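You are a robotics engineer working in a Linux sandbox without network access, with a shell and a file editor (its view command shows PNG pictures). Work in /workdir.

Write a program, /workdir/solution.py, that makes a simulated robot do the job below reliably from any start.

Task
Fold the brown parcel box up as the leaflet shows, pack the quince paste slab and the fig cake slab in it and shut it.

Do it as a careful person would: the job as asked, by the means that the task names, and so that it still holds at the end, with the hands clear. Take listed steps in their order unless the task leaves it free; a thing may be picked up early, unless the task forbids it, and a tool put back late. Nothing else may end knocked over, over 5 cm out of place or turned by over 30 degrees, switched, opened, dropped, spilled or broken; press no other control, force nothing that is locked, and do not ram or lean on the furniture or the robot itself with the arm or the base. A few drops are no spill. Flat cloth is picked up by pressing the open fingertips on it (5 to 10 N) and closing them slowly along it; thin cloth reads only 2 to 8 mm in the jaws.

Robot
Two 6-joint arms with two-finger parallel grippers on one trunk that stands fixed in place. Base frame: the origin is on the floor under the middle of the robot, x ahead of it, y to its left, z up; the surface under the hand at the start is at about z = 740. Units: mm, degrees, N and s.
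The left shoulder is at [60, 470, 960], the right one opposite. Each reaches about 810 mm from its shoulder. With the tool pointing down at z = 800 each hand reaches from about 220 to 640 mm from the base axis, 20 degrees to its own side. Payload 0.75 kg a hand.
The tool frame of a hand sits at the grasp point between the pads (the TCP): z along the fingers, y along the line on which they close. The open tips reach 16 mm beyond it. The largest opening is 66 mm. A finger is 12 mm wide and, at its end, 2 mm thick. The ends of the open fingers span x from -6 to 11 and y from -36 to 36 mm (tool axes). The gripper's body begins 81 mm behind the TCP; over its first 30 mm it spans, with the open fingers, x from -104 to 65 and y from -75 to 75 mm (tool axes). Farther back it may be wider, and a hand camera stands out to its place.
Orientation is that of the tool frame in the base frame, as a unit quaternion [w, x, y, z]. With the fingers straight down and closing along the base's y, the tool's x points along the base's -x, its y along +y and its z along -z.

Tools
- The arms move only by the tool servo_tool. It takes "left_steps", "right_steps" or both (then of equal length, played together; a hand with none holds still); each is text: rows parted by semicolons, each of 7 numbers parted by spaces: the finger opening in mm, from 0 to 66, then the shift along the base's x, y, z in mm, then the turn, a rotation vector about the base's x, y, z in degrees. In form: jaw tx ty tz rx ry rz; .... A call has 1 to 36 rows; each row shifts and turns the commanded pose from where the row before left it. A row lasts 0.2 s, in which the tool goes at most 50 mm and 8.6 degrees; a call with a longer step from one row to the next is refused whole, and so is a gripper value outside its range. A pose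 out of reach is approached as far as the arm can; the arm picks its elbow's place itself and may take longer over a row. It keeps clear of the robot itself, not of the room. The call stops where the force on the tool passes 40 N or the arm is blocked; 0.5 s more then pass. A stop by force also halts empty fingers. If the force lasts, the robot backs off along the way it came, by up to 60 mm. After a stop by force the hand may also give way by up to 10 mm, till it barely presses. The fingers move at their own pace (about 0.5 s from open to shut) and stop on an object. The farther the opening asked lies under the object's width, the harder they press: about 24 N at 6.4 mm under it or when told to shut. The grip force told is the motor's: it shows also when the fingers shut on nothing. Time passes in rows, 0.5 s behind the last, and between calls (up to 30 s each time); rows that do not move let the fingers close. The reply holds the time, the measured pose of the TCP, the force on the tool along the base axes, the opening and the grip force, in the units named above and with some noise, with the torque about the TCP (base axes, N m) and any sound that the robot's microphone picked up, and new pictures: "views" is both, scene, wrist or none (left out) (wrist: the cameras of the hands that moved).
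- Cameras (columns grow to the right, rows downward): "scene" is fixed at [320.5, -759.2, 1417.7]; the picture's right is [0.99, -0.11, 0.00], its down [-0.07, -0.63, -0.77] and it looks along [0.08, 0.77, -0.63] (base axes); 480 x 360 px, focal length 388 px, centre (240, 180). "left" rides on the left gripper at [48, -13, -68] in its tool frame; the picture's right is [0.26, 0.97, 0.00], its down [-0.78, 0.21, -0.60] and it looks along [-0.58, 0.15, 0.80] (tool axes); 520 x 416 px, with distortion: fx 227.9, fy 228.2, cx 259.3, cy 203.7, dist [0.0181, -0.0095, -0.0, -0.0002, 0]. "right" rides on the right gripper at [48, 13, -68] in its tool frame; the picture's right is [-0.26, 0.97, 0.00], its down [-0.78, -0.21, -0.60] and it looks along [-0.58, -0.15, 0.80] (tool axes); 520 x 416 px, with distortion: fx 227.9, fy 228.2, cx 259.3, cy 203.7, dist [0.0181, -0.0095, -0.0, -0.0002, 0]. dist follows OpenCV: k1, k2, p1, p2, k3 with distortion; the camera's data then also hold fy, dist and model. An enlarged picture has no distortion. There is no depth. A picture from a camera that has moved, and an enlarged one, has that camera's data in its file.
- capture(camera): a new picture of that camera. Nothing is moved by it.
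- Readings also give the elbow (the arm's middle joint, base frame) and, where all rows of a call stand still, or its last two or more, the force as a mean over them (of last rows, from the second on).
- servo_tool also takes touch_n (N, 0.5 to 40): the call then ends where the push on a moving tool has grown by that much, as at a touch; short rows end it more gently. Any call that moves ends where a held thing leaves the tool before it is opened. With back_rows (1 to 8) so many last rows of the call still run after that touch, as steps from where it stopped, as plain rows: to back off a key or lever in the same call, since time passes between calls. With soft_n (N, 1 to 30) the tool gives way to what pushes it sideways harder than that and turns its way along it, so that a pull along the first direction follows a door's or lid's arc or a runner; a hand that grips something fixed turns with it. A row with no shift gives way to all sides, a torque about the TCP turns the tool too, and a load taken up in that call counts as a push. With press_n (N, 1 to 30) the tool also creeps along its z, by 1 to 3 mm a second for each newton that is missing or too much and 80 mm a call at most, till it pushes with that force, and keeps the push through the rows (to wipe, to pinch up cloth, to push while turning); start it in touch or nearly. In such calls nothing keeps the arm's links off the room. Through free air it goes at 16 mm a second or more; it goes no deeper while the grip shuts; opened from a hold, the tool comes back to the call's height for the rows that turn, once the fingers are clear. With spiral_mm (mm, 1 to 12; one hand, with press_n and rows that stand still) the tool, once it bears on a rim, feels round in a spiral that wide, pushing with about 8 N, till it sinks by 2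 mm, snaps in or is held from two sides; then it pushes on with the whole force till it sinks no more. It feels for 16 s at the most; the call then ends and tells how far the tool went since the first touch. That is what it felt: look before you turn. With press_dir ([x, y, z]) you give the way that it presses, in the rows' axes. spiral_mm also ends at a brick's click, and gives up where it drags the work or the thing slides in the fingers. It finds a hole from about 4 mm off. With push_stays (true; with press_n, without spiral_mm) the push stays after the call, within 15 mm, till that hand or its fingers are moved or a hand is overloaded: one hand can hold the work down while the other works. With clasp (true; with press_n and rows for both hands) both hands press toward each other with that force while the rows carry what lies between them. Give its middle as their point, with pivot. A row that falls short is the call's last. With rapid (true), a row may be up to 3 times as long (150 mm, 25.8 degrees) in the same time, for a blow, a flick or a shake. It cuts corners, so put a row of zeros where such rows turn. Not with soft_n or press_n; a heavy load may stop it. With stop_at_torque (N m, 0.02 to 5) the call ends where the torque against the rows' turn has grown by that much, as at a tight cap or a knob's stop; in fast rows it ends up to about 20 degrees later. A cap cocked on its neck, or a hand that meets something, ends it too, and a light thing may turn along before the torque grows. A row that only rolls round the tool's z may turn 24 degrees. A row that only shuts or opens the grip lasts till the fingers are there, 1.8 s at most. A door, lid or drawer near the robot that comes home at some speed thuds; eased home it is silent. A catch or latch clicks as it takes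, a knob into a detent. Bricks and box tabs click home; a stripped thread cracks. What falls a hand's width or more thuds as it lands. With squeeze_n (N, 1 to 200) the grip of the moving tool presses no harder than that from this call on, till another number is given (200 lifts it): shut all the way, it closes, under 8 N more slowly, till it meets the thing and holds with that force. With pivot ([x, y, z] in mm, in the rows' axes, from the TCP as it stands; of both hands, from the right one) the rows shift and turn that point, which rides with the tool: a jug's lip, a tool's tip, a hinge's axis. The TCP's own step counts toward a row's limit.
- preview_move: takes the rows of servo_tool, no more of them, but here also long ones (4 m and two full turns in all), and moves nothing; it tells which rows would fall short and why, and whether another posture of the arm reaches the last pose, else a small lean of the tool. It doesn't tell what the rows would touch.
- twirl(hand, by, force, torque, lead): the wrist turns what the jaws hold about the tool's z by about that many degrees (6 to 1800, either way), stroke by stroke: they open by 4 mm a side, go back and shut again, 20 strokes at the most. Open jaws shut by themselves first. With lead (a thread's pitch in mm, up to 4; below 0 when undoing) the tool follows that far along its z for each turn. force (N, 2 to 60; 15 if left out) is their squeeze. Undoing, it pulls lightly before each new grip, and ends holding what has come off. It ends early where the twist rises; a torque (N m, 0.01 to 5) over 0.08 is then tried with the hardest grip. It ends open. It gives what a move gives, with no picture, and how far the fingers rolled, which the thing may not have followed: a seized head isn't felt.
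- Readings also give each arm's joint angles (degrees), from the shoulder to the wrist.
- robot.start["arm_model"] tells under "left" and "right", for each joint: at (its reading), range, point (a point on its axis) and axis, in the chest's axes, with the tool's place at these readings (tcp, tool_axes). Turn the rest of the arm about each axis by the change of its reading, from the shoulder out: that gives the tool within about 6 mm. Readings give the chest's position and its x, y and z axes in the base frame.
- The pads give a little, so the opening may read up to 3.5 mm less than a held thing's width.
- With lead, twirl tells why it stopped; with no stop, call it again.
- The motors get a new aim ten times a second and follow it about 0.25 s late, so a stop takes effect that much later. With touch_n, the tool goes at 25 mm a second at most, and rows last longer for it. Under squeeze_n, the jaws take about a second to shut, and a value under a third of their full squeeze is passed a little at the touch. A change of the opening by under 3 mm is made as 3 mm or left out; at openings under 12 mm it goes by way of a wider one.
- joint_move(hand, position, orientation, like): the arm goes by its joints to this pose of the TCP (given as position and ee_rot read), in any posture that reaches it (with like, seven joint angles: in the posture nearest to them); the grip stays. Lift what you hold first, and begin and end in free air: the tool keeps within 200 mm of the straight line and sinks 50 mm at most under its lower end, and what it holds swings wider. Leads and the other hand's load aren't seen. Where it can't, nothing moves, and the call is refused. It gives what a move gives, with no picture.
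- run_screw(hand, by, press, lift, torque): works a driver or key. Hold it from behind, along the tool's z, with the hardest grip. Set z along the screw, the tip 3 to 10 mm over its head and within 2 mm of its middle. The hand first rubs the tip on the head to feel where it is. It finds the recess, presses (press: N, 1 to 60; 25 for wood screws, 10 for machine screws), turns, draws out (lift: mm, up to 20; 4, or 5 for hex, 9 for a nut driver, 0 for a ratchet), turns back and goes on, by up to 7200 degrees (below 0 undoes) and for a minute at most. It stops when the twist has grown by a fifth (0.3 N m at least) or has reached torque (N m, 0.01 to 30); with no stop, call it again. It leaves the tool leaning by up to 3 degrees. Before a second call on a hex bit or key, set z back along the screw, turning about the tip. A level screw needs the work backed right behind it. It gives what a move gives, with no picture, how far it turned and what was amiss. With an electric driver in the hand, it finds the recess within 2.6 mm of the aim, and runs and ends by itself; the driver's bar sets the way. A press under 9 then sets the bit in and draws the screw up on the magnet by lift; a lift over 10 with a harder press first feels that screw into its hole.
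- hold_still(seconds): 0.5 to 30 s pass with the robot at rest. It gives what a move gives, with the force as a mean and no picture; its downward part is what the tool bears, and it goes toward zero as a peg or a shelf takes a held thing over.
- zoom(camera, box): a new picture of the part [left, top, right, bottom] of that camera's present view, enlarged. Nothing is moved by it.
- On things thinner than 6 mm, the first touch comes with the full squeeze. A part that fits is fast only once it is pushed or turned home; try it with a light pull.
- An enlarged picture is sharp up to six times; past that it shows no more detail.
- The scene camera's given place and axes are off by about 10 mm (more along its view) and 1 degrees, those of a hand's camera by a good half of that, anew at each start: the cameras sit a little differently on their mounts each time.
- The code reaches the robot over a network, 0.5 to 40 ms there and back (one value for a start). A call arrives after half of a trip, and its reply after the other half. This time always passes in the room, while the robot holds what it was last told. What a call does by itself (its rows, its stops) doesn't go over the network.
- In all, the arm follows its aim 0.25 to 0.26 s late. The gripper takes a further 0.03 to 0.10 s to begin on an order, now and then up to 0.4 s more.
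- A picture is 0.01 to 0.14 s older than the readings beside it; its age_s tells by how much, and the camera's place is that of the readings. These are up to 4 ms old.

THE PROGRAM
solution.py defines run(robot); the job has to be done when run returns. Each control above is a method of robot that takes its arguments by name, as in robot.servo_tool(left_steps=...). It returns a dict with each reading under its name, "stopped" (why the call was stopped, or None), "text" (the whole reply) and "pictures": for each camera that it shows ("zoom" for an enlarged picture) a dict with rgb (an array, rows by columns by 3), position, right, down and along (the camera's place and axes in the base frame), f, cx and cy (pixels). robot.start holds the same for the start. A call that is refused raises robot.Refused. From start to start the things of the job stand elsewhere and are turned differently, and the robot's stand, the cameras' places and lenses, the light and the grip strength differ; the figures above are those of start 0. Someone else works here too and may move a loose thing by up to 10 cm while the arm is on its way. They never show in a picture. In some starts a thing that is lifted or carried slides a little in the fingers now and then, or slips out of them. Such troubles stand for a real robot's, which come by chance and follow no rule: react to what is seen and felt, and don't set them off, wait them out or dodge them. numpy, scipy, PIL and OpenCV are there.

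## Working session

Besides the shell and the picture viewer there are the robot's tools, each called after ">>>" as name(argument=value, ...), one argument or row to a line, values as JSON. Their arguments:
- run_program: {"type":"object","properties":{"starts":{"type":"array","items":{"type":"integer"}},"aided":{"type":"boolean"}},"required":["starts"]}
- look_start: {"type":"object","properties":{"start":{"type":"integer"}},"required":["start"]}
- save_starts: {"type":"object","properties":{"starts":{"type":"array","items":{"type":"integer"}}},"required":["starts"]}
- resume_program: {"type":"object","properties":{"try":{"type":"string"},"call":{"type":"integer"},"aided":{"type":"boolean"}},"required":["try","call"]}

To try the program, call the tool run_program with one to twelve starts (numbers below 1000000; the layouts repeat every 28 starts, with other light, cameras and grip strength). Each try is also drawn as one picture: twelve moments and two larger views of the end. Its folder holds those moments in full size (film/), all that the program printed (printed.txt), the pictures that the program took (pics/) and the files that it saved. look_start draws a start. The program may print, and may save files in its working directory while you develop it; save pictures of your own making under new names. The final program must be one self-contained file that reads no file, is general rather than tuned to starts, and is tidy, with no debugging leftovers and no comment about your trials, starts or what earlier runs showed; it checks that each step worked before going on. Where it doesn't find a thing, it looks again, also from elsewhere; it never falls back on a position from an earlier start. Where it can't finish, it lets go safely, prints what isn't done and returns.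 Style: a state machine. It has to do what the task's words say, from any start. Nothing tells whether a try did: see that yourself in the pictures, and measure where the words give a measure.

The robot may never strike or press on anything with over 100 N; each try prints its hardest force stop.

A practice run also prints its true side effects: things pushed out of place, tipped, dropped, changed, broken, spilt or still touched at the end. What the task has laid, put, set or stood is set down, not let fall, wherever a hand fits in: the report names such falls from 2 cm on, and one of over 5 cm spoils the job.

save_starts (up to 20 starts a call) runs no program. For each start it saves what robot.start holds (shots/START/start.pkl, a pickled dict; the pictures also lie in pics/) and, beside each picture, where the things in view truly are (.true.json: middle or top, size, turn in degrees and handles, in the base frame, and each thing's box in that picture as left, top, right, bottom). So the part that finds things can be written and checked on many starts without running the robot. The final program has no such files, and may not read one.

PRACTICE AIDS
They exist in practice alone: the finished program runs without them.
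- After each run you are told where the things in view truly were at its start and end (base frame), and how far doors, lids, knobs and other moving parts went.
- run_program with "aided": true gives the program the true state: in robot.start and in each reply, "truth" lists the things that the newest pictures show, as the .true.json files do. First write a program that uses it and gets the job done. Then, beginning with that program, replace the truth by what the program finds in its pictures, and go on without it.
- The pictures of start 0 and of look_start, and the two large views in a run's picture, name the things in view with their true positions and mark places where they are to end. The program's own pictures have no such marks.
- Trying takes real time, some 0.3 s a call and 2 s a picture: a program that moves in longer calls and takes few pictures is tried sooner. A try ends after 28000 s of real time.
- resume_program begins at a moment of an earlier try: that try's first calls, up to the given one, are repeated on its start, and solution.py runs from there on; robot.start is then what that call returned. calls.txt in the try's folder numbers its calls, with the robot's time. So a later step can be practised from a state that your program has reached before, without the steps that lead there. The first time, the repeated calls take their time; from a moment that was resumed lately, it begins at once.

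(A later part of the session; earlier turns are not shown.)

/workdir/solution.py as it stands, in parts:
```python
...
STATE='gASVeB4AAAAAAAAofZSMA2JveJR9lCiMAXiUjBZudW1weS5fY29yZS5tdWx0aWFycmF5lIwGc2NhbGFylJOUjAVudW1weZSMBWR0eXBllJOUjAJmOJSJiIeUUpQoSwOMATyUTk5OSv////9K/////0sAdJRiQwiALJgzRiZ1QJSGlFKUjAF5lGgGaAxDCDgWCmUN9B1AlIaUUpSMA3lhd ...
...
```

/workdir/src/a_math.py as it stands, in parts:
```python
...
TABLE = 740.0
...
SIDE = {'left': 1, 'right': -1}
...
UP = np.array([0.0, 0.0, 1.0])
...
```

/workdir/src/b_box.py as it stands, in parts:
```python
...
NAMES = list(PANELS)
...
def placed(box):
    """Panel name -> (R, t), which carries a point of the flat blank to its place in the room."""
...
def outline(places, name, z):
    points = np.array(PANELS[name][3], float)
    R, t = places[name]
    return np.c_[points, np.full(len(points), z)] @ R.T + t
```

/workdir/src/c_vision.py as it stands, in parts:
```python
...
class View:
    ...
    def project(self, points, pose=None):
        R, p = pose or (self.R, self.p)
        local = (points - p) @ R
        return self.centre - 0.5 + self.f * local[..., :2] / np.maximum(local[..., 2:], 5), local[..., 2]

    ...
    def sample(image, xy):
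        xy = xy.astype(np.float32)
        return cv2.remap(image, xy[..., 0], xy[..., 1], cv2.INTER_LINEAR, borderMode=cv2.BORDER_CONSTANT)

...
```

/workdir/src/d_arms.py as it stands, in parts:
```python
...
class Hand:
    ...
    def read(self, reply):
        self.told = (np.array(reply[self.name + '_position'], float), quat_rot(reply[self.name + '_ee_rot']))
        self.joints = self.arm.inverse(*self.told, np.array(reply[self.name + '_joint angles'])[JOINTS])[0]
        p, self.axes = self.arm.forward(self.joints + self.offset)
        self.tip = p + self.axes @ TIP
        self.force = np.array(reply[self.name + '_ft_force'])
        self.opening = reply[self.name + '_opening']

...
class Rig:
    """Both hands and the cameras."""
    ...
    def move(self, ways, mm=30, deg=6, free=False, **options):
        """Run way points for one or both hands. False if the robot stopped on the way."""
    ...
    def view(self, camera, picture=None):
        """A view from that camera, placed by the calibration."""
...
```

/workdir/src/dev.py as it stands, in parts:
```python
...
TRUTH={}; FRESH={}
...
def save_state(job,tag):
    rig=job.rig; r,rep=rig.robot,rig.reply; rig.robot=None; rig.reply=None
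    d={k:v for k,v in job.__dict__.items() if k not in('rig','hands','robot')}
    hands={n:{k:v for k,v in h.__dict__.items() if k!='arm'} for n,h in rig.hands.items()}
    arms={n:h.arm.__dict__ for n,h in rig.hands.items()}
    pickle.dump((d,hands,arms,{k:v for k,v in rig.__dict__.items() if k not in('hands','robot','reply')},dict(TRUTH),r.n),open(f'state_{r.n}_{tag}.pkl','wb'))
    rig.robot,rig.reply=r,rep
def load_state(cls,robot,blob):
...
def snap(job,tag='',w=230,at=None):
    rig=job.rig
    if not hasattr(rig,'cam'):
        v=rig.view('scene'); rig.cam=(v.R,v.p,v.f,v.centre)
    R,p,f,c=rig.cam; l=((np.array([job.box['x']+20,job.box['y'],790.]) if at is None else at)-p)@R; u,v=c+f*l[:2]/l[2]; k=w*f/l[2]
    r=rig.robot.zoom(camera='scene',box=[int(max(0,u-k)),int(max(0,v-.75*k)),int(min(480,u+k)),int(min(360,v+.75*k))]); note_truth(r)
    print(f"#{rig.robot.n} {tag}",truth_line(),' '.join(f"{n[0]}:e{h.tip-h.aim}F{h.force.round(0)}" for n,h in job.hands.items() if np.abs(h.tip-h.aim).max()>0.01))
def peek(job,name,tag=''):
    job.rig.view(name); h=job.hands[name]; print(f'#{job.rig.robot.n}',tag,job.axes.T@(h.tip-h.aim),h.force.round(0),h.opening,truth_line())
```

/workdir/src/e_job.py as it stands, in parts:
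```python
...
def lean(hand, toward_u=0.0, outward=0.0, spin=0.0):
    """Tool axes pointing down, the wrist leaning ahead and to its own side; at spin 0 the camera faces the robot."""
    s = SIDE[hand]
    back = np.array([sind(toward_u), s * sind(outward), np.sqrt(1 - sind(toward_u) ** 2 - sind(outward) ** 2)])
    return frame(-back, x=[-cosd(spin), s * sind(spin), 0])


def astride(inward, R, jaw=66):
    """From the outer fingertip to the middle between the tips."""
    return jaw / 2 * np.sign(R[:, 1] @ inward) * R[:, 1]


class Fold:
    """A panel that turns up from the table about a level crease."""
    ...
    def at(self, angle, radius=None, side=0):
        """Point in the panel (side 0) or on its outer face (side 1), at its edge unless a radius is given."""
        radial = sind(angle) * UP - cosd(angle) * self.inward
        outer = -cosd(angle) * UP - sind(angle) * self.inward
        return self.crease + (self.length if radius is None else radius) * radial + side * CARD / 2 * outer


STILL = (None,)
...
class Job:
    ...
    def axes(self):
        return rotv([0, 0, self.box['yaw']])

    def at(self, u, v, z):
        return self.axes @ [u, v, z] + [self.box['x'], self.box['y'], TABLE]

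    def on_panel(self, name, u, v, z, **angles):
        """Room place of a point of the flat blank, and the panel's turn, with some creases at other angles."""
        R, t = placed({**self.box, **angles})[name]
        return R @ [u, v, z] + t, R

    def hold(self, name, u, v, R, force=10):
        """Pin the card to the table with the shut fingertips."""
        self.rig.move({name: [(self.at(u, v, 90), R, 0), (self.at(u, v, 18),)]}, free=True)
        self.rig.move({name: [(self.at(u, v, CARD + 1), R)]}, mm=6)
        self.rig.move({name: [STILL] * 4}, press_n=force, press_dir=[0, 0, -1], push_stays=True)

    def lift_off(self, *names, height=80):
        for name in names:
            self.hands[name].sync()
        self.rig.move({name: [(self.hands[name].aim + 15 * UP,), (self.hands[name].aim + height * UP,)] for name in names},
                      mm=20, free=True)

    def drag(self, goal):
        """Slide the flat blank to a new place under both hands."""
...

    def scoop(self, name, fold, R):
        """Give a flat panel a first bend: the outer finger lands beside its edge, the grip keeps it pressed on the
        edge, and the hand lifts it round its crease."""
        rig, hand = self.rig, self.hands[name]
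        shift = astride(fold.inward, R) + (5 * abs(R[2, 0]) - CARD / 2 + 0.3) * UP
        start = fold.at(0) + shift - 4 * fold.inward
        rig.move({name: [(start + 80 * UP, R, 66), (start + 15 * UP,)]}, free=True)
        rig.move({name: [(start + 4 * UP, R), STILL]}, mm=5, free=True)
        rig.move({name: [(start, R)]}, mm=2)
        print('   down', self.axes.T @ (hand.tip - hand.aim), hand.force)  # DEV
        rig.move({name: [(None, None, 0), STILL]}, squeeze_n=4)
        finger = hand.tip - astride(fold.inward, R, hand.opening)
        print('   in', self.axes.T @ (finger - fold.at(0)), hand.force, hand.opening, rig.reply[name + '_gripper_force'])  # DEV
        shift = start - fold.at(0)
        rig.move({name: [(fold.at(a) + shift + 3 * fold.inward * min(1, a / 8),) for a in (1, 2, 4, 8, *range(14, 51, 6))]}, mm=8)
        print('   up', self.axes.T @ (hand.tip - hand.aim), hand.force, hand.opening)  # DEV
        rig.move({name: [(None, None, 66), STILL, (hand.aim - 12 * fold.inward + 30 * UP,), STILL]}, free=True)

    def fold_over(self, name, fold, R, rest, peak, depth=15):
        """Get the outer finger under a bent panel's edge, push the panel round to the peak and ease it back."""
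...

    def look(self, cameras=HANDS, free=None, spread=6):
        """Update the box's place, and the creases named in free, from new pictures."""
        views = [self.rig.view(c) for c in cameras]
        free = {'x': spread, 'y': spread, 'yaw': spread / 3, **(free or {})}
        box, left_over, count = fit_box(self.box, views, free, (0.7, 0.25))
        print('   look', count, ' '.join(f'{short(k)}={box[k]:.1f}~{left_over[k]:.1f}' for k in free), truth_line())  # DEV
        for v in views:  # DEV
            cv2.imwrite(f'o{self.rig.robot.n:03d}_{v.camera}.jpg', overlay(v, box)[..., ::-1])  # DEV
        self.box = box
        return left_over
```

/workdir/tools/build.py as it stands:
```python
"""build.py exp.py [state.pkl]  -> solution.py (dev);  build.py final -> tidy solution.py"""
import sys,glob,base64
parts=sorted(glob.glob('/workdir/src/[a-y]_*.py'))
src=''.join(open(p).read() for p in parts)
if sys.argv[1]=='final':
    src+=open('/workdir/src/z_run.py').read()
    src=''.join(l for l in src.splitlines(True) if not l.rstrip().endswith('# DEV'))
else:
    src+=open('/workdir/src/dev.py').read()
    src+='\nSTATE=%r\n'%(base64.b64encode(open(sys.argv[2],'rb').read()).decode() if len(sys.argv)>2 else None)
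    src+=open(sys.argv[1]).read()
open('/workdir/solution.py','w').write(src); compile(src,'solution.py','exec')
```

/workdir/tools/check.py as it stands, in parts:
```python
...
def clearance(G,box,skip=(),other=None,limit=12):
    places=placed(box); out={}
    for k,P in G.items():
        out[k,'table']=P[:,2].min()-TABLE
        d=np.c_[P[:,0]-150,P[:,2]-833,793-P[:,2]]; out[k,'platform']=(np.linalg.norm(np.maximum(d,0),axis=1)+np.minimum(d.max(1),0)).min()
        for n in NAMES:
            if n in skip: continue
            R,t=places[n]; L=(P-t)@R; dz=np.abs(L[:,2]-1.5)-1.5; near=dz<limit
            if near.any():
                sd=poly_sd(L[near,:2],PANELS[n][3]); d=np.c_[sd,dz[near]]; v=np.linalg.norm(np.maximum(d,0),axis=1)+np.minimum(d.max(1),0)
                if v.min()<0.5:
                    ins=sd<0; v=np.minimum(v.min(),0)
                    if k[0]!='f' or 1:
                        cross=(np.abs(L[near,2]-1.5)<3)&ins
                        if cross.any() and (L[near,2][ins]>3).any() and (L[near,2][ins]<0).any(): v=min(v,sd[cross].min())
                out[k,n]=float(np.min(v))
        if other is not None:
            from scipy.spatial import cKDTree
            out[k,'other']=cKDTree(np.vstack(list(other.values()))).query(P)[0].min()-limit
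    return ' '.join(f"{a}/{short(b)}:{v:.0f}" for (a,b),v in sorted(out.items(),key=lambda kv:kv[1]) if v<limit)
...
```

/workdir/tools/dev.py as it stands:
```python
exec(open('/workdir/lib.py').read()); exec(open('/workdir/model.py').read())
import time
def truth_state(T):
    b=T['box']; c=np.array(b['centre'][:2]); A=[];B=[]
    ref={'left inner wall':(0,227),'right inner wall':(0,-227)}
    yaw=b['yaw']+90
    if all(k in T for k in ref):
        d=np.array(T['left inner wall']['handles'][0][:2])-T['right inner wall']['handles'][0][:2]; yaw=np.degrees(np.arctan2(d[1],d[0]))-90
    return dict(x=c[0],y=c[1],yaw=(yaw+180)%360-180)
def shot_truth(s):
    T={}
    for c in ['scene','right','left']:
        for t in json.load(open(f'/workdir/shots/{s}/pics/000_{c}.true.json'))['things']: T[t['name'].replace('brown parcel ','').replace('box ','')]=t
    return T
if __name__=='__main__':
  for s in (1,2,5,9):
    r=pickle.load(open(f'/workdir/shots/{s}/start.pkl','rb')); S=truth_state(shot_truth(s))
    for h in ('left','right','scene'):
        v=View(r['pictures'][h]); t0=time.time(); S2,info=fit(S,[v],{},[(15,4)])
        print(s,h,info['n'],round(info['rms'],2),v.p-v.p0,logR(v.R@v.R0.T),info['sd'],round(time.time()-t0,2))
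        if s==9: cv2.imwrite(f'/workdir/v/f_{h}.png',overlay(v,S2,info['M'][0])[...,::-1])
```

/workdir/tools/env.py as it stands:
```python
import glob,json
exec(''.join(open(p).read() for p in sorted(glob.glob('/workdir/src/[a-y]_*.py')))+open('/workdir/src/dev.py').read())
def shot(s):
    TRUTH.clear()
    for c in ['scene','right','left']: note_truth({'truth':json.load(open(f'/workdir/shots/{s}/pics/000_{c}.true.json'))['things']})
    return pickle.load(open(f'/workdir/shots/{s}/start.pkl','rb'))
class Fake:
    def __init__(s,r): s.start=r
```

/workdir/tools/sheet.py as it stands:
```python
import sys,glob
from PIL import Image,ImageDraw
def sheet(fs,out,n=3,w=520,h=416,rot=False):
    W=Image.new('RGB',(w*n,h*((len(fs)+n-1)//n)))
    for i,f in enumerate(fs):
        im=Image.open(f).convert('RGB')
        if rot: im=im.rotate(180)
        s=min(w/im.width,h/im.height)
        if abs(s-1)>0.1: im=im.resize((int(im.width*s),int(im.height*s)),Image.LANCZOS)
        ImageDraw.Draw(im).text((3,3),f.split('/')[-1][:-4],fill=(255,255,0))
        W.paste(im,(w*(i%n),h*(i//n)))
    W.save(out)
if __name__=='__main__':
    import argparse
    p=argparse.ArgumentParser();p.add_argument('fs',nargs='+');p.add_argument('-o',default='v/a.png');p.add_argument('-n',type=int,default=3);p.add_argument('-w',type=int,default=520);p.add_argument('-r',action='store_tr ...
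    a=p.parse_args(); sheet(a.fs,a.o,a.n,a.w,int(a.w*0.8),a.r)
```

>>> resume_program(
  try="027_start0",
  call=16,
  aided=true,
)

```text
start 0: the program ran to its end; ended at 49 s after 12 calls; force stops 0; side effects: sweet box back is still touched; picture: runs/030_start0/film.png
truly, at the start (base frame, mm): brown parcel box middle [331.0, 38.0, 741.0], turned -89.0 degrees; quince paste slab middle [463.0, 295.0, 750.0], turned -106.0 degrees; brown parcel box inside top [335.0, 38.0, 743.0], turned -89.0 degrees; fig cake slab middle [377.0, -335.0, 750.0], turned -114.0 degrees; brown parcel box left back ear middle [416.0, 160.0, 741.0], turned to 0.0 degrees (shut 90.0, open 0.0); brown parcel box right wall top middle [334.0, -129.0, 741.0], turned to 0.0 degrees (shut 90.0, open 0.0); brown parcel box right inner wall middle [335.0, -164.0, 741.0], turned to 0.0 degrees (shut 90.0, open 0.0); brown parcel box left wall top middle [327.0, 205.0, 741.0], turned to 0.0 degrees (shut 90.0, open 0.0); brown parcel box left inner wall middle [326.0, 240.0, 741.0], turned to 0.0 degrees (shut 90.0, open 0.0); brown parcel box right outer wall middle [334.0, -93.0, 741.0], turned to -0.0 degrees (shut 90.0, open 0.0); brown parcel box left outer wall middle [328.0, 169.0, 741.0], turned to -0.0 degrees (shut 90.0, open 0.0); brown parcel box right front ear middle [246.0, -84.0, 741.0], turned to -0.0 degrees (shut 90.0, open 0.0); brown parcel box left lid wing middle [505.0, 153.0, 741.0], turned to 0.0 degrees (shut 90.0, open 0.0); brown parcel box right back ear middle [421.0, -80.0, 741.0], turned to 0.0 degrees (shut 90.0, open 0.0); brown parcel box left front ear middle [241.0, 156.0, 741.0], turned to -0.0 degrees (shut 90.0, open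 0.0); brown parcel box back wall middle [420.0, 40.0, 741.0], turned to -0.0 degrees (shut 90.0, open 0.0)
truly, at the end (base frame, mm): brown parcel box middle [338.0, 11.0, 742.0], turned -89.0 degrees; quince paste slab middle [463.0, 295.0, 750.0], turned -106.0 degrees; brown parcel box inside top [342.0, 11.0, 743.0], turned -89.0 degrees; fig cake slab middle [377.0, -335.0, 750.0], turned -114.0 degrees; brown parcel box back wall middle [428.0, 13.0, 741.0], turned to -0.0 degrees (shut 90.0, open 0.0); brown parcel box lid middle [515.0, 15.0, 741.0], turned to 0.0 degrees (shut 90.0, open 0.0); brown parcel box front wall middle [250.0, 9.0, 742.0], turned to 0.0 degrees (shut 90.0, open 0.0); brown parcel box left back ear middle [424.0, 133.0, 742.0], turned to 0.0 degrees (shut 90.0, open 0.0); brown parcel box right back ear middle [429.0, -107.0, 742.0], turned to 0.0 degrees (shut 90.0, open 0.0); brown parcel box left lid wing middle [513.0, 126.0, 742.0], turned to 0.0 degrees (shut 90.0, open 0.0); brown parcel box right lid wing middle [517.0, -96.0, 742.0], turned to 0.0 degrees (shut 90.0, open 0.0); brown parcel box tuck flap middle [599.0, 16.0, 742.0], turned to -0.0 degrees (shut 90.0, open 0.0); brown parcel box left outer wall middle [336.0, 142.0, 741.0], turned to -0.0 degrees (shut 90.0, open 0.0); brown parcel box right outer wall middle [341.0, -120.0, 741.0], turned to -0.0 degrees (shut 90.0, open 0.0); brown parcel box right front ear middle [253.0, -111.0, 742.0], turned to 0.0 degrees (shut 90.0, open 0.0); brown parcel box right wall top middle [342.0, -156.0, 742.0], turned to 0.1 degrees (shut 90.0, open 0.0)
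truly, parts that move: brown parcel box left back ear turns from 90 (shut) to 0 (open) degrees: 0 at the start, 0 to 0 on the way, 0 at the end; brown parcel box right wall top turns from 90 (shut) to 0 (open) degrees: 0 at the start, 0 to 0.1 on the way, 0.1 at the end; brown parcel box right inner wall turns from 90 (shut) to 0 (open) degrees: 0 at the start, 0 to 0 on the way, 0 at the end; brown parcel box left wall top turns from 90 (shut) to 0 (open) degrees: 0 at the start, 0 to 0.1 on the way, 0.1 at the end; brown parcel box left inner wall turns from 90 (shut) to 0 (open) degrees: 0 at the start, 0 to 0 on the way, -0 at the end; brown parcel box right outer wall turns from 90 (shut) to 0 (open) degrees: -0 at the start, -0 to -0 on the way, -0 at the end; brown parcel box left outer wall turns from 90 (shut) to 0 (open) degrees: -0 at the start, -0 to -0 on the way, -0 at the end; brown parcel box right front ear turns from 90 (shut) to 0 (open) degrees: -0 at the start, -0 to -0 on the way, 0 at the end
   look 111 x=340.2~0.9 y=9.1~1.1 yaw=0.9~0.3 T[338,11,742 y1 t0] 
   down [ 1.3 -1.1 11.6] [-1.5  9.7  9.9]
   in [30.  -2.5 16.1] [-0.6  8.7 11.1] 0.0 0.1
   up [-0.  -2.4  3.5] [-0.9  1.  -4.8] 0.0
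   look 111 x=340.8~0.9 y=9.9~1.2 yaw=0.9~0.3 front=0.3~1.4 T[338,11,742 y1 t0]
```

```bash
cd /workdir; ls runs/030_start0/film | tr '\n' ' '; python3 tools/sheet.py -n 3 -w 520 $(ls runs/030_start0/film/* | sed -n '8p;10p') runs/030_start0/o*left.jpg | head
```

```text
00_28s.png 01_28s.png 02_33s.png 03_33s.png 04_33s.png 05_38s.png 06_38s.png 07_45s.png 08_45s.png 09_45s.png 10_49s.png 11_49s.png 
```

View /workdir/v/a.png

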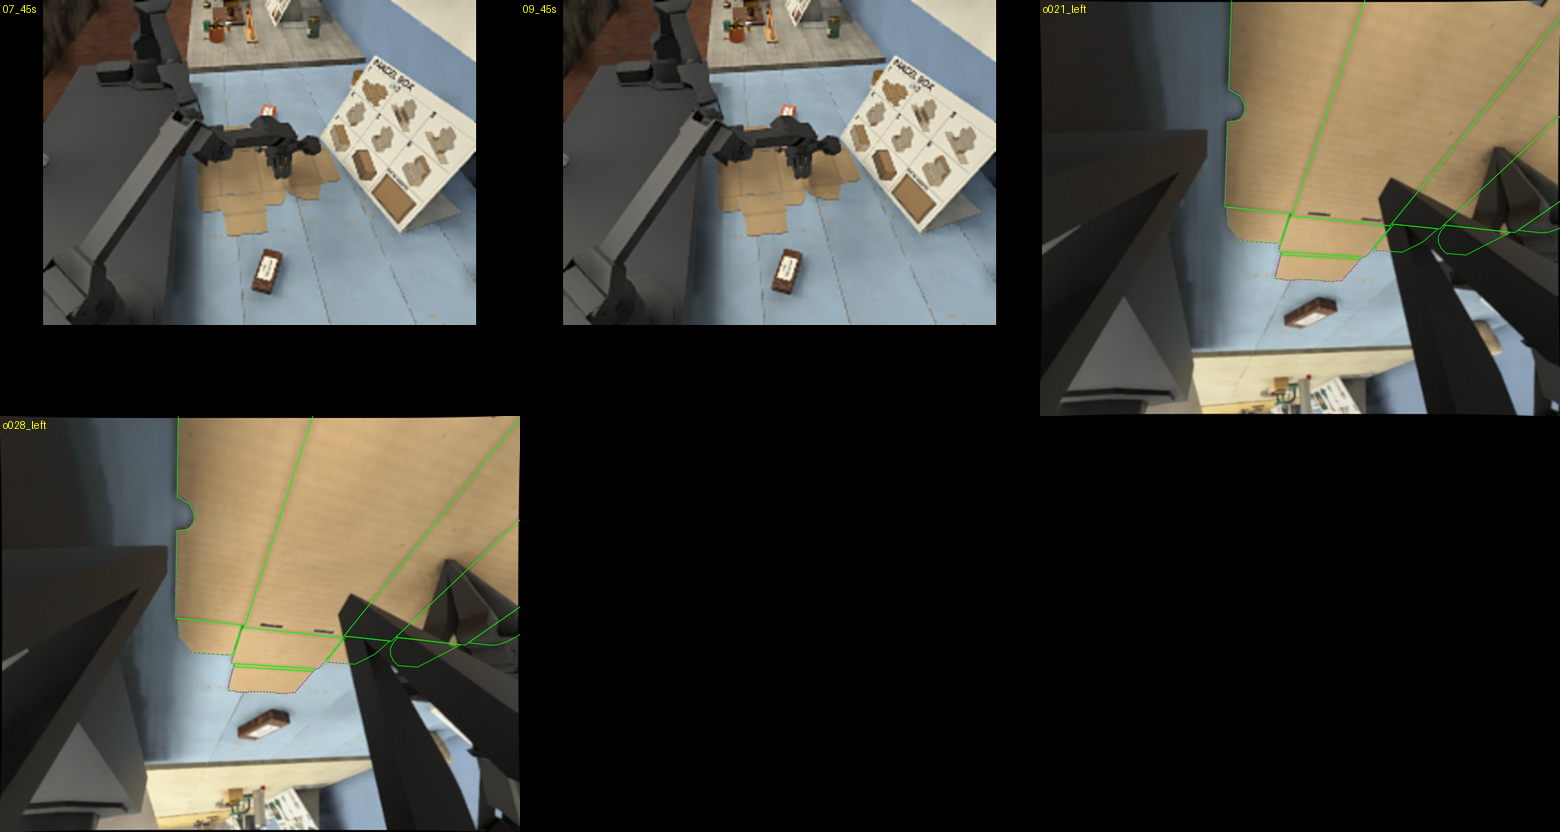

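```bash
cd /workdir; cat > /tmp/l.py <<'EOF'
exec(open('/workdir/tools/env.py').read())
for s in range(28):
    T={}
    for c in ['scene','right','left']:
        for t in json.load(open(f'/workdir/shots/{s}/pics/000_{c}.true.json'))['things']: T[t['name']]=t
    b=T['brown parcel box']; o=f"{s} B{b['centre'][0]:.0f},{b['centre'][1]:.0f},{b['yaw']+90:.0f}"
    for k,t in T.items():
        if 'parcel' not in k: o+=f" {k[:4]} {t['centre'][0]:.0f},{t['centre'][1]:.0f},{t['yaw']:.0f}"+(f" {t['size']} {t.get('tilt')} {t.get('foot_top_z')}" if k[:4]=='leaf' and s<3 else '')
    print(o)
EOF
python3 /tmp/l.py; grep -o "left_ft_force.*" -m1 runs/030_start0/printed.txt
```

```text
0 B331,38,1 quin 463,295,-106 fig  377,-335,-114
1 B334,-54,3 quin 351,340,29 fig  490,-339,-94
2 B335,85,10 quin 418,397,-151 fig  507,-219,-39
3 B338,-7,34 quin 312,343,80 fig  529,-360,-68
4 B288,38,16 quin 460,358,-72 fig  436,-198,-145
5 B361,-56,10 quin 363,244,140 fig  427,-387,132
6 B361,84,27 quin 330,416,62 fig  541,-249,-46
7 B337,-35,1 quin 382,311,140 fig  461,-475,-163
8 B342,-113,-20 quin 324,272,-46 fig  534,-354,-57
9 B317,-82,31 quin 500,290,91 fig  474,-324,59
10 B305,-57,-24 quin 380,377,-146 fig  490,-332,-150
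11 B333,-14,28 quin 578,254,175 fig  482,-347,-5
12 B345,-56,3 quin 302,257,-84 fig  535,-302,-32
13 B275,-82,-19 quin 425,229,79 fig  348,-394,-91
14 B333,41,-36 quin 299,424,17 fig  493,-353,-94
15 B339,7,-11 quin 324,304,50 fig  468,-222,16
16 B330,-39,6 quin 471,234,-178 fig  477,-388,106
17 B328,-99,-2 quin 508,125,95 fig  335,-465,47
18 B334,-70,27 quin 349,229,-75 fig  430,-378,-148
19 B333,-16,-22 quin 436,269,130 fig  301,-351,148
20 B338,68,-12 quin 504,344,91 fig  535,-172,-44
21 B345,-21,-2 quin 481,213,102 fig  481,-336,73
22 B347,38,18 quin 588,320,74 fig  371,-408,-11
23 B309,26,23 quin 472,377,162 fig  312,-262,79
24 B321,7,-12 quin 347,306,-134 fig  452,-274,-135
25 B336,-10,-30 quin 440,335,20 fig  566,-344,138
26 B320,-4,-28 quin 451,351,135 fig  587,-351,-100
27 B293,-139,-9 quin 508,264,53 fig  395,-464,92
```

```bash
cd /workdir; cat > /tmp/top.py <<'EOF'
exec(open('/workdir/tools/env.py').read())
tiles=[]
for s in range(28):
    st=shot(s); rig=Rig(Fake(st)); v=rig.view('scene',st['pictures']['scene'])
    grid=np.stack(np.broadcast_arrays(np.arange(860,120,-4.)[:,None],np.arange(520,-560,-4.)[None,:],741.),-1)
    xy,d=v.project(grid); im=v.sample(v.rgb,xy).copy()
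    P=placed({'x':360,'y':0,'yaw':0})
    for n in NAMES:
        o=outline(P,n,0); cv2.polylines(im,[np.round(np.c_[(520-o[:,1])/4,(860-o[:,0])/4]).astype(np.int32)],True,(0,255,0),1)
    cv2.putText(im,str(s),(3,14),0,.5,(255,255,0)); tiles.append(im)
tiles+=[tiles[0]*0]*2
cv2.imwrite('/workdir/v/a.png',np.vstack([np.hstack(tiles[i:i+6]) for i in range(0,30,6)])[...,::-1])
EOF
python3 /tmp/top.py
```

```text
(no output)
```

View /workdir/v/a.png

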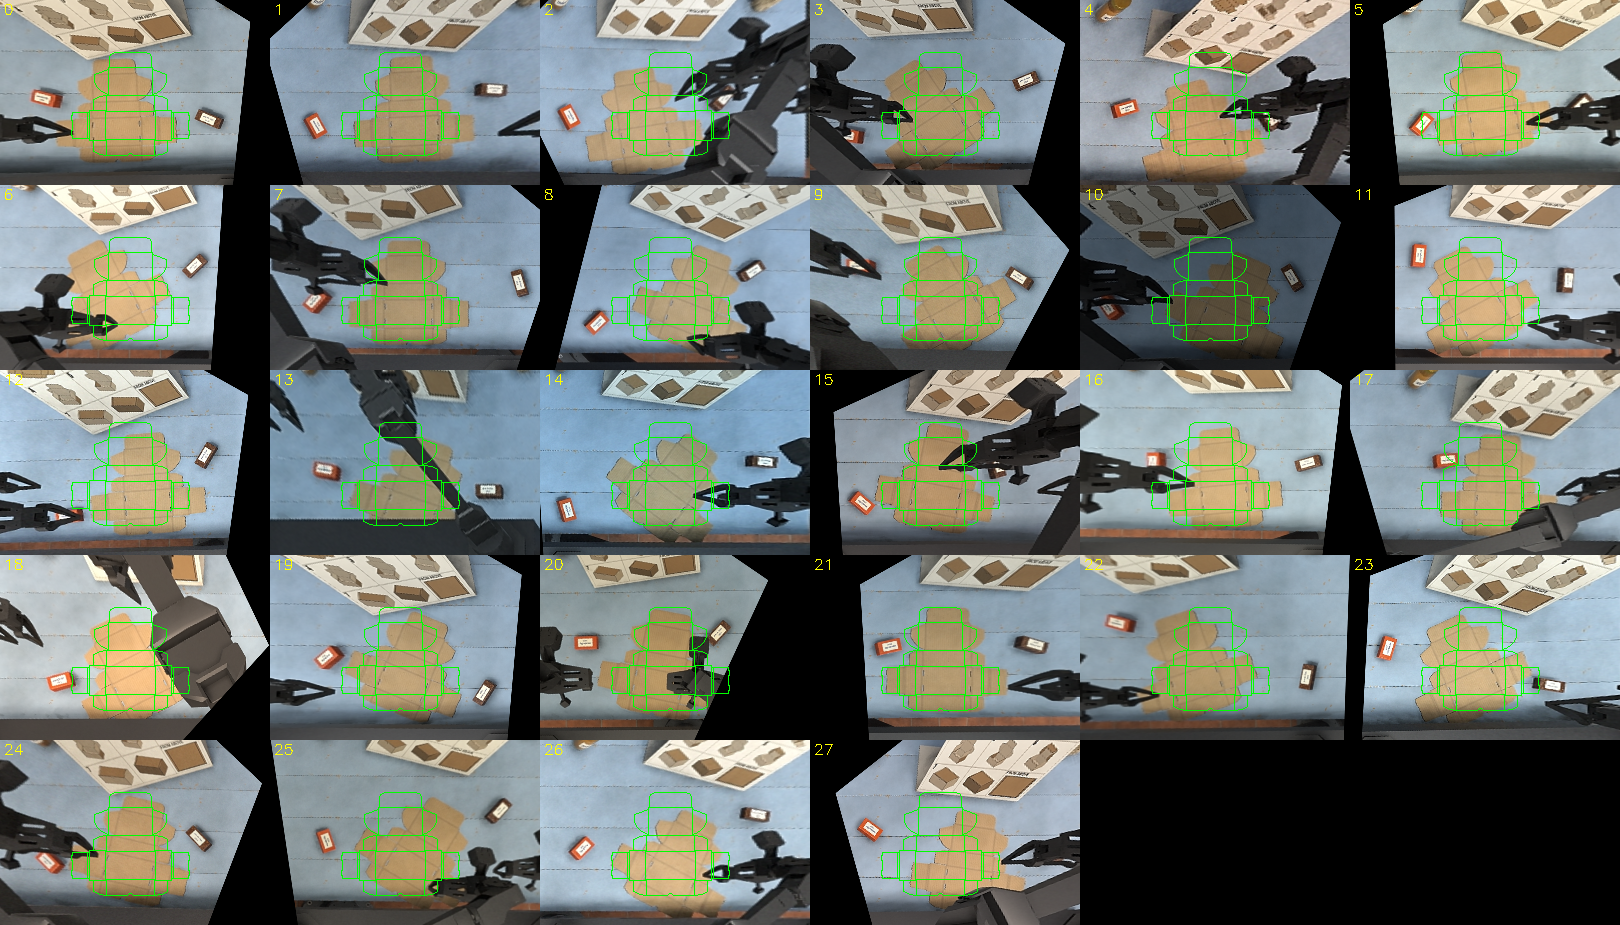

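```bash
cd /workdir; ls runs/030_start0/pics runs/017_start0/pics | tr '\n' ' '; cat > /tmp/p.py <<'EOF'
exec(open('/workdir/tools/env.py').read())
d,hands,arms,rigd,T,n=pickle.load(open('/workdir/runs/027_start0/state_16_dragged.pkl','rb'))
print({h:(hands[h]['offset'],hands[h]['mount']) for h in hands})
print(open(sorted(glob.glob('/workdir/runs/030_start0/pics/*left.json'))[-1]).read()[:900])
EOF
python3 /tmp/p.py
```

```text
runs/017_start0/pics: 000_left.json 000_left.png 000_right.json 000_right.png 000_scene.json 000_scene.png 001_left.json 001_left.png 001_right.json 001_right.png 002_left.json 002_left.png 002_right.json 002_right.png 003_left.json 003_left.png 003_right.json 003_right.png 005_left.json 005_left.png 005_right.json 005_right.png 006_left.json 006_left.png 006_right.json 006_right.png 007_left.json 007_left.png 007_right.json 007_right.png 009_left.json 009_left.png 009_right.json 009_right.png 010_left.json 010_left.png 010_right.json 010_right.png 012_scene.json 012_scene.png  runs/030_start0/pics: 024_right.json 024_right.png 030_left.json 030_left.png 039_left.json 039_left.png {'left': (array([ 1. ,  0.5, -0.5, -2.5, -0.7, -0.8]), array([-8.5,  1.2, 10. ,  0. ,  0.2,  0. ])), 'right': (array([-0.6,  0.2, -0.4,  0.6,  0.6, -2.9]), array([-1.2,  5.5, -3. ,  0.1, -0.1, -0.2]))}
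{"position": [236.0, 88.9, 904.7], "right": [0.9428, 0.3286, 0.0562], "down": [0.1889, -0.6653, 0.7223], "along": [0.2747, -0.6704, -0.6893], "f": 227.9, "cx": 259.3, "cy": 203.7, "fy": 228.2, "dist": [0.0181, -0.0095, -0.0, -0.0002, 0], "model": "radial", "age_s": 0.094}
```

```bash
cd /workdir; cat > exp.py <<'EOF'
def run(robot):
    job=load_state(Job,robot,STATE); rig=job.rig; A=job.axes; out=[]
    for p,ang in (((330,150,250),(0,8,90)),((230,150,130),(0,8,90)),((420,100,60),(0,15,90)),((500,130,120),(-10,15,90))):
        rig.move({'left':[(np.array(p)+[0,0,740.],lean('left',*ang),66),STILL,STILL]},free=True)
        v=rig.view('left'); out.append((v.R,v.p,v.f,v.centre,v.rgb))
    print([t for k,t in TRUTH.items() if 'moves' not in t and 'slab' not in k and k not in('box','inside')])
    pickle.dump(out,open('views.pkl','wb'))
EOF
python3 tools/build.py exp.py runs/027_start0/state_*_dragged.pkl
```

```text
(no output)
```

>>> resume_program(
  try="027_start0",
  call=16,
  aided=true,
)

```text
start 0: the program ran to its end; ended at 37 s after 8 calls; force stops 0; side effects: none; picture: runs/031_start0/film.png
truly, at the start (base frame, mm): brown parcel box middle [331.0, 38.0, 741.0], turned -89.0 degrees; quince paste slab middle [463.0, 295.0, 750.0], turned -106.0 degrees; brown parcel box inside top [335.0, 38.0, 743.0], turned -89.0 degrees; fig cake slab middle [377.0, -335.0, 750.0], turned -114.0 degrees; brown parcel box left back ear middle [416.0, 160.0, 741.0], turned to 0.0 degrees (shut 90.0, open 0.0); brown parcel box right wall top middle [334.0, -129.0, 741.0], turned to 0.0 degrees (shut 90.0, open 0.0); brown parcel box right inner wall middle [335.0, -164.0, 741.0], turned to 0.0 degrees (shut 90.0, open 0.0); brown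 parcel box left wall top middle [327.0, 205.0, 741.0], turned to 0.0 degrees (shut 90.0, open 0.0); brown parcel box left inner wall middle [326.0, 240.0, 741.0], turned to 0.0 degrees (shut 90.0, open 0.0); brown parcel box right outer wall middle [334.0, -93.0, 741.0], turned to -0.0 degrees (shut 90.0, open 0.0); brown parcel box left outer wall middle [328.0, 169.0, 741.0], turned to -0.0 degrees (shut 90.0, open 0.0); brown parcel box right front ear middle [246.0, -84.0, 741.0], turned to -0.0 degrees (shut 90.0, open 0.0); brown parcel box left lid wing middle [505.0, 153.0, 741.0], turned to 0.0 degrees (shut 90.0, open 0.0); brown parcel box right back ear middle [421.0, -80.0, 741.0], turned to 0.0 degrees (shut 90.0, open 0.0); brown parcel box left front ear middle [241.0, 156.0, 741.0], turned to -0.0 degrees (shut 90.0, open 0.0); brown parcel box back wall middle [420.0, 40.0, 741.0], turned to -0.0 degrees (shut 90.0, open 0.0)
truly, at the end (base frame, mm): brown parcel box middle [336.0, 8.0, 742.0], turned -89.0 degrees; quince paste slab middle [463.0, 295.0, 750.0], turned -106.0 degrees; brown parcel box inside top [340.0, 8.0, 743.0], turned -89.0 degrees; fig cake slab middle [377.0, -335.0, 750.0], turned -114.0 degrees; brown parcel box left lid wing middle [510.0, 122.0, 742.0], turned to 0.0 degrees (shut 90.0, open 0.0); brown parcel box left back ear middle [421.0, 129.0, 742.0], turned to 0.0 degrees (shut 90.0, open 0.0); brown parcel box right outer wall middle [339.0, -123.0, 742.0], turned to 0.0 degrees (shut 90.0, open 0.0); brown parcel box right wall top middle [340.0, -159.0, 742.0], turned to 0.1 degrees (shut 90.0, open 0.0); brown parcel box right inner wall middle [340.0, -194.0, 742.0], turned to 0.0 degrees (shut 90.0,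 open 0.0); brown parcel box lid middle [513.0, 11.0, 742.0], turned to 0.0 degrees (shut 90.0, open 0.0); brown parcel box right back ear middle [426.0, -110.0, 742.0], turned to 0.0 degrees (shut 90.0, open 0.0); brown parcel box right front ear middle [251.0, -114.0, 742.0], turned to 0.0 degrees (shut 90.0, open 0.0); brown parcel box back wall middle [425.0, 10.0, 742.0], turned to -0.0 degrees (shut 90.0, open 0.0); brown parcel box tuck flap middle [596.0, 13.0, 741.0], turned to 0.0 degrees (shut 90.0, open 0.0); brown parcel box left outer wall middle [333.0, 139.0, 742.0], turned to -0.0 degrees (shut 90.0, open 0.0); brown parcel box left wall top middle [333.0, 175.0, 742.0], turned to 0.1 degrees (shut 90.0, open 0.0)
truly, parts that move: brown parcel box left back ear turns from 90 (shut) to 0 (open) degrees: 0 at the start, 0 to 0 on the way, 0 at the end; brown parcel box right wall top turns from 90 (shut) to 0 (open) degrees: 0 at the start, 0 to 0.1 on the way, 0.1 at the end; brown parcel box right inner wall turns from 90 (shut) to 0 (open) degrees: 0 at the start, 0 to 0 on the way, 0 at the end; brown parcel box left wall top turns from 90 (shut) to 0 (open) degrees: 0 at the start, 0 to 0.1 on the way, 0.1 at the end; brown parcel box left inner wall turns from 90 (shut) to 0 (open) degrees: 0 at the start, 0 to 0 on the way, -0 at the end; brown parcel box right outer wall turns from 90 (shut) to 0 (open) degrees: -0 at the start, -0 to -0 on the way, 0 at the end; brown parcel box left outer wall turns from 90 (shut) to 0 (open) degrees: -0 at the start, -0 to -0 on the way, -0 at the end; brown parcel box right front ear turns from 90 (shut) to 0 (open) degrees: -0 at the start, -0 to -0 on the way, 0 at the end
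[]
```

```bash
cd /workdir; cat > /tmp/p.py <<'EOF'
import pickle,numpy as np,cv2,glob
V=pickle.load(open(sorted(glob.glob('/workdir/runs/*/views.pkl'))[-1],'rb')); T=[]
for i,(R,p,f,c,rgb) in enumerate(V):
    im=(255*(rgb/255.)**(0.55 if i<2 else 1)).astype(np.uint8); im=cv2.resize(im,None,fx=1.5,fy=1.5)
    for x,col in ((150,(255,0,0)),(160,(0,255,0))):
        for z in (793,833):
            P=np.c_[np.full(25,x),np.linspace(-300,180,25),np.full(25,z)]; l=(P-p)@R; l=l[l[:,2]>20]; xy=(c+f*l[:,:2]/l[:,2:])*1.5
            for q in xy: cv2.circle(im,tuple(np.round(q).astype(int)),1,col,-1)
    T.append(im); print(p.round())
cv2.imwrite('/workdir/v/a.png',np.vstack([np.hstack(T[:2]),np.hstack(T[2:])])[...,::-1])
EOF
python3 /tmp/p.py
```

```text
[ 323.  195. 1057.]
[219. 202. 941.]
[408. 155. 855.]
[480. 182. 914.]
```

View /workdir/v/a.png

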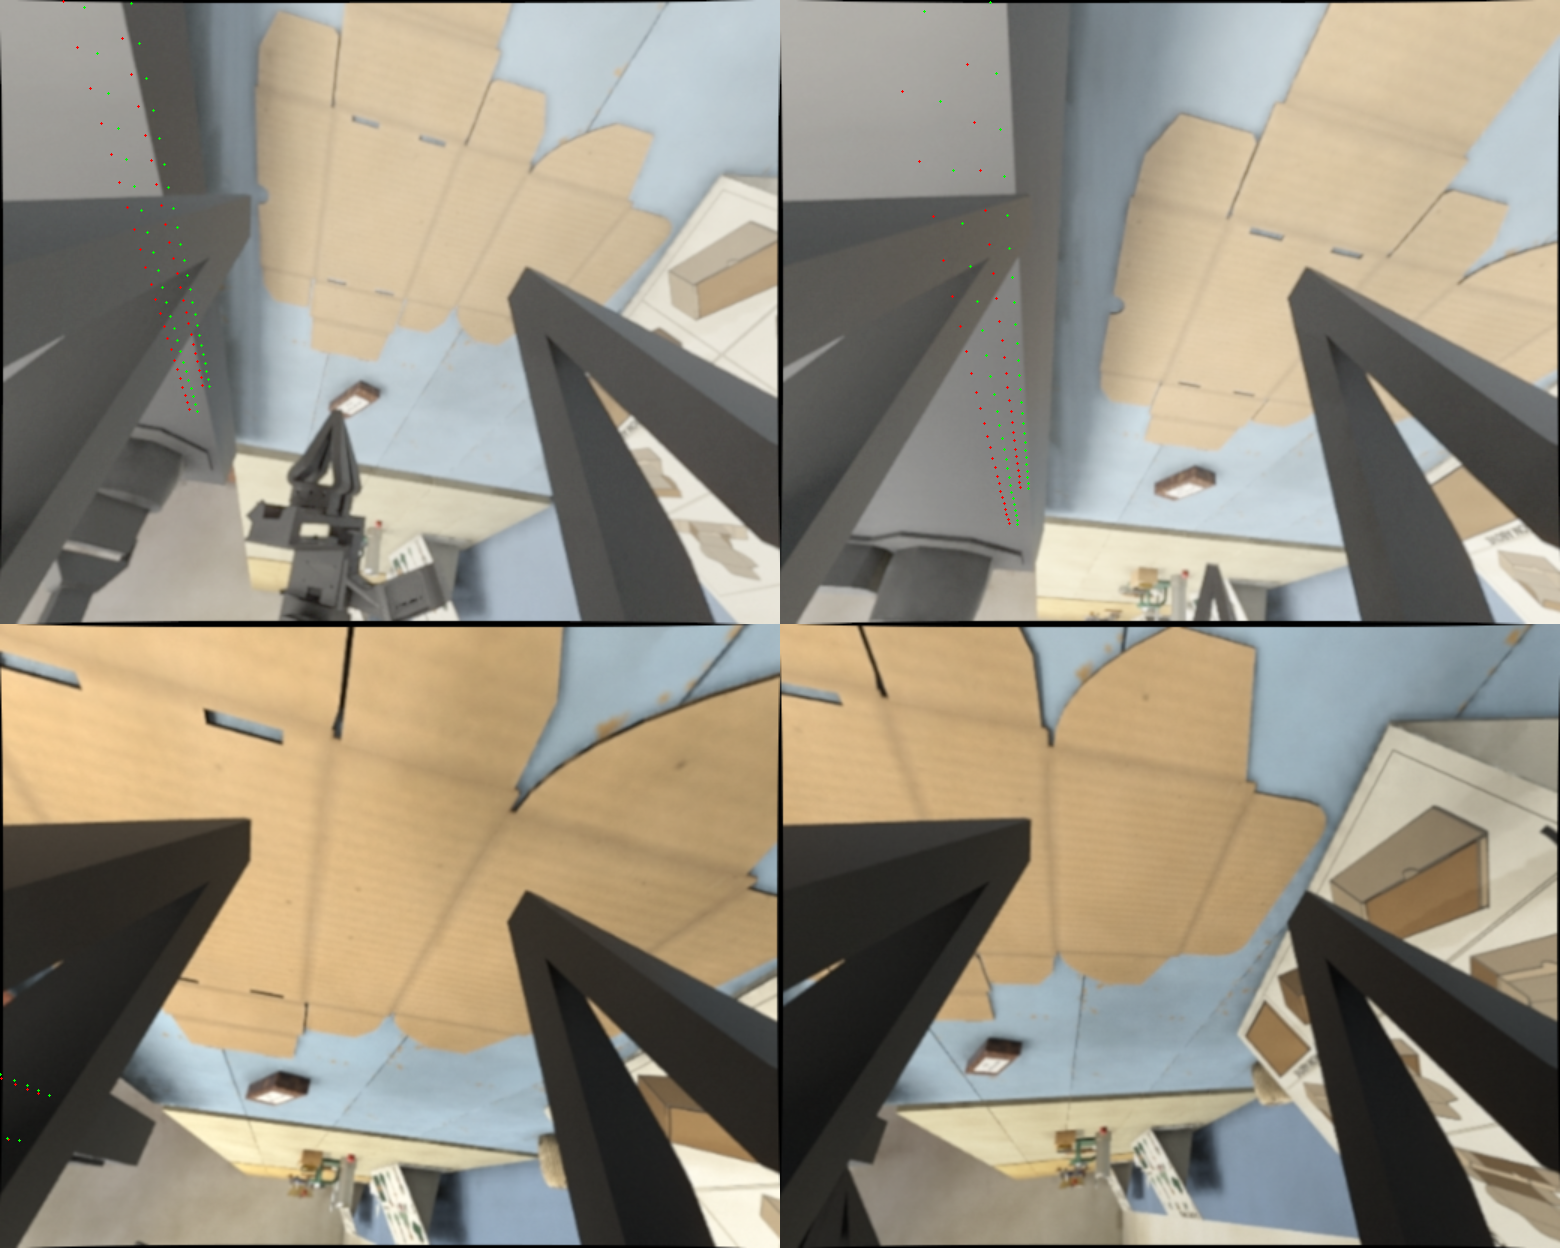

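```bash
cd /workdir; cat > /tmp/p2.py <<'EOF'
import pickle,numpy as np,cv2,glob
np.set_printoptions(precision=1,suppress=True)
V=pickle.load(open(sorted(glob.glob('/workdir/runs/*/views.pkl'))[-1],'rb'))
def ray(i,px): R,p,f,c,_=V[i]; return p,R@np.r_[(np.array(px)/1.5-c)/f,1]
def xz(a,b):
    (p,d),(q,e)=ray(*a),ray(*b); t=np.linalg.solve(np.array([d,-e]).T[[0,2]],(q-p)[[0,2]]); return p+t[0]*d,q+t[1]*e
print('top',xz((0,(163,195)),(1,(233,130))),xz((0,(125,10)),(1,(228,10))))
print('bot',xz((0,(207,190)),(1,(286,150))),xz((0,(183,10)),(1,(291,10))))
print('leaf corner',xz((0,(722,177)),(3,(1390-780,725-624))))
for z in (740,750,760):
    print(z,[ (lambda p,d:p+d*(z-p[2])/d[2])(*ray(*a)) for a in ((0,(722,177)),(3,(610,101)),(3,(459,411)))])
EOF
python3 /tmp/p2.py
```

```text
top (array([179.8,  38.9, 833.6]), array([179.8, 157.8, 833.6])) (array([178.6, 143.6, 829.3]), array([178.6, 184.9, 829.3]))
bot (array([182. ,  13.5, 772.9]), array([182. , 130.2, 772.9])) (array([181.7, 141.2, 774.9]), array([181.7, 182.7, 774.9]))
leaf corner (array([607.5, 142.9, 759.5]), array([607.5, 145.2, 759.5]))
740 [array([626.1, 139.5, 740. ]), array([623.6, 140.5, 740. ]), array([ 726.9, -286.2,  740. ])]
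750 [array([616.6, 141.2, 750. ]), array([615.4, 142.9, 750. ]), array([ 712.7, -259.2,  750. ])]
760 [array([607., 143., 760.]), array([607.1, 145.3, 760. ]), array([ 698.5, -232.3,  760. ])]
```

```bash
cd /workdir
sed -i 's/P\[:,0\]-150,P\[:,2\]-833,793-P\[:,2\]/P[:,0]-180,P[:,2]-833,773-P[:,2]/' tools/check.py
python3 - <<'EOF'
s=open('/workdir/src/e_job.py').read()
s=s.replace('''    def hold(self, name, u, v, R, force=10):
        """Pin the card to the table with the shut fingertips."""
        self.rig.move({name: [(self.at(u, v, 90), R, 0), (self.at(u, v, 18),)]}, free=True)
''','''    def lean(self, name, *angles):
        return self.axes @ lean(name, *angles)

    def way_to(self, name, tip, R, jaw, height):
        """Way points up to a height over the table, across, and down to a pose; a long spin goes the way the wrist can."""
        hand = self.hands[name]
        start, end = (np.r_[p[:2], max(p[2], TABLE + height)] for p in (hand.aim, tip))
        first, last = ((np.degrees(np.arctan2(SIDE[name] * Q[1, 0], -Q[0, 0])) + 115) % 360 - 115 for Q in (hand.R, R))
        middle = [((start + end) / 2, lean(name, 0, 10, (first + last) / 2))] if abs(last - first) > 120 else []
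        return [(start,), *middle, (end, R, jaw), (tip,), STILL]

    def travel(self, name, tip, R, jaw, height=110):
        self.rig.move({name: self.way_to(name, tip, R, jaw, height)}, mm=40, deg=8, free=True, squeeze_n=200)

    def hold(self, name, u, v, R, force=10, height=110):
        """Pin the card to the table with the shut fingertips."""
        self.travel(name, self.at(u, v, 18), R, 0, height)
''')
s=s.replace("rig.move({name: [(start + 80 * UP, R, 66), (start + 15 * UP,)]}, free=True)","self.travel(name, start + 15 * UP, R, jaw, height)")
s=s.replace("def scoop(self, name, fold, R):","def scoop(self, name, fold, R, angle=50, jaw=66, height=90):").replace("shift = astride(fold.inward, R) + (5","shift = astride(fold.inward, R, jaw) + (5").replace("*range(14, 51, 6))","*range(14, angle + 1, 6))").replace("[(None, None, 66), STILL, (hand.aim - 12","[(None, None, jaw), STILL, (hand.aim - 12")
s=s.replace('''    def look(self''','''    def raise_back(self, name, start, end=91.0):
        """Pinch that hand's back ear and swing the back wall up by it."""
        rig, hand, s = self.rig, self.hands[name], SIDE[name]

        def grip(a, back=0.0):
            R = self.lean(name, np.interp(a, [0, 45, 90], [15, -12, -30]), 0, 180)
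            ear = self.box.get(f'{name} back ear', 90) if a == start else 90
            return self.on_panel(f'{name} back ear', 91.5, s * 128, 1.5, back=a, **{f'{name} back ear': ear})[0] - back * R[:, 2], R

        self.travel(name, *grip(start, 45), 36, 150)
        rig.move({name: [grip(start), STILL]}, mm=15)
        rig.move({name: [(None, None, 0), STILL]}, squeeze_n=15)
        peek(self, name, 'pinched')  # DEV
        rig.move({name: [grip(a) for a in np.linspace(start, end, int((end - start) / 7) + 2)[1:]] + [STILL]}, mm=8)
        peek(self, name, 'raised')  # DEV
        return grip

    def look(self''')
open('/workdir/src/e_job.py','w').write(s)
EOF
cat > exp.py <<'EOF'
def run(robot):
    job=load_state(Job,robot,STATE); rig=job.rig
    job.drag({'x':325,'y':0,'yaw':0}); job.look()
    for side,other in (('left','right'),('right','left')):
      s=SIDE[side]
      for u,vc,r,panel,peak in ((0,168,63.8,'inner',178),(88,95,52,'back ear',163))[::1]:
        panel=side+' '+panel
        job.travel(side,job.at(u,s*(vc+r-17),110),job.lean(side,0,8),66)
        job.hold(other,u,-s*35,job.lean(other,0,28,0)); job.look([side])
        F=lambda:Fold(job.at(u,s*vc,1.5),job.axes@[0,-s,0],r)
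        job.scoop(side,F(),job.lean(side,0,8)); job.box[panel]=20; job.look([side],{panel:15})
        if job.box[panel]>8:
            job.fold_over(side,F(),job.lean(side,0,25),job.box[panel],peak); job.box[panel]=90; job.look([side],{panel:15})
        job.lift_off(other,height=100)
    save_state(job,'prefolded'); snap(job)
EOF
python3 tools/build.py exp.py runs/017_start0/state_9_cal.pkl
```

```text
(no output)
```

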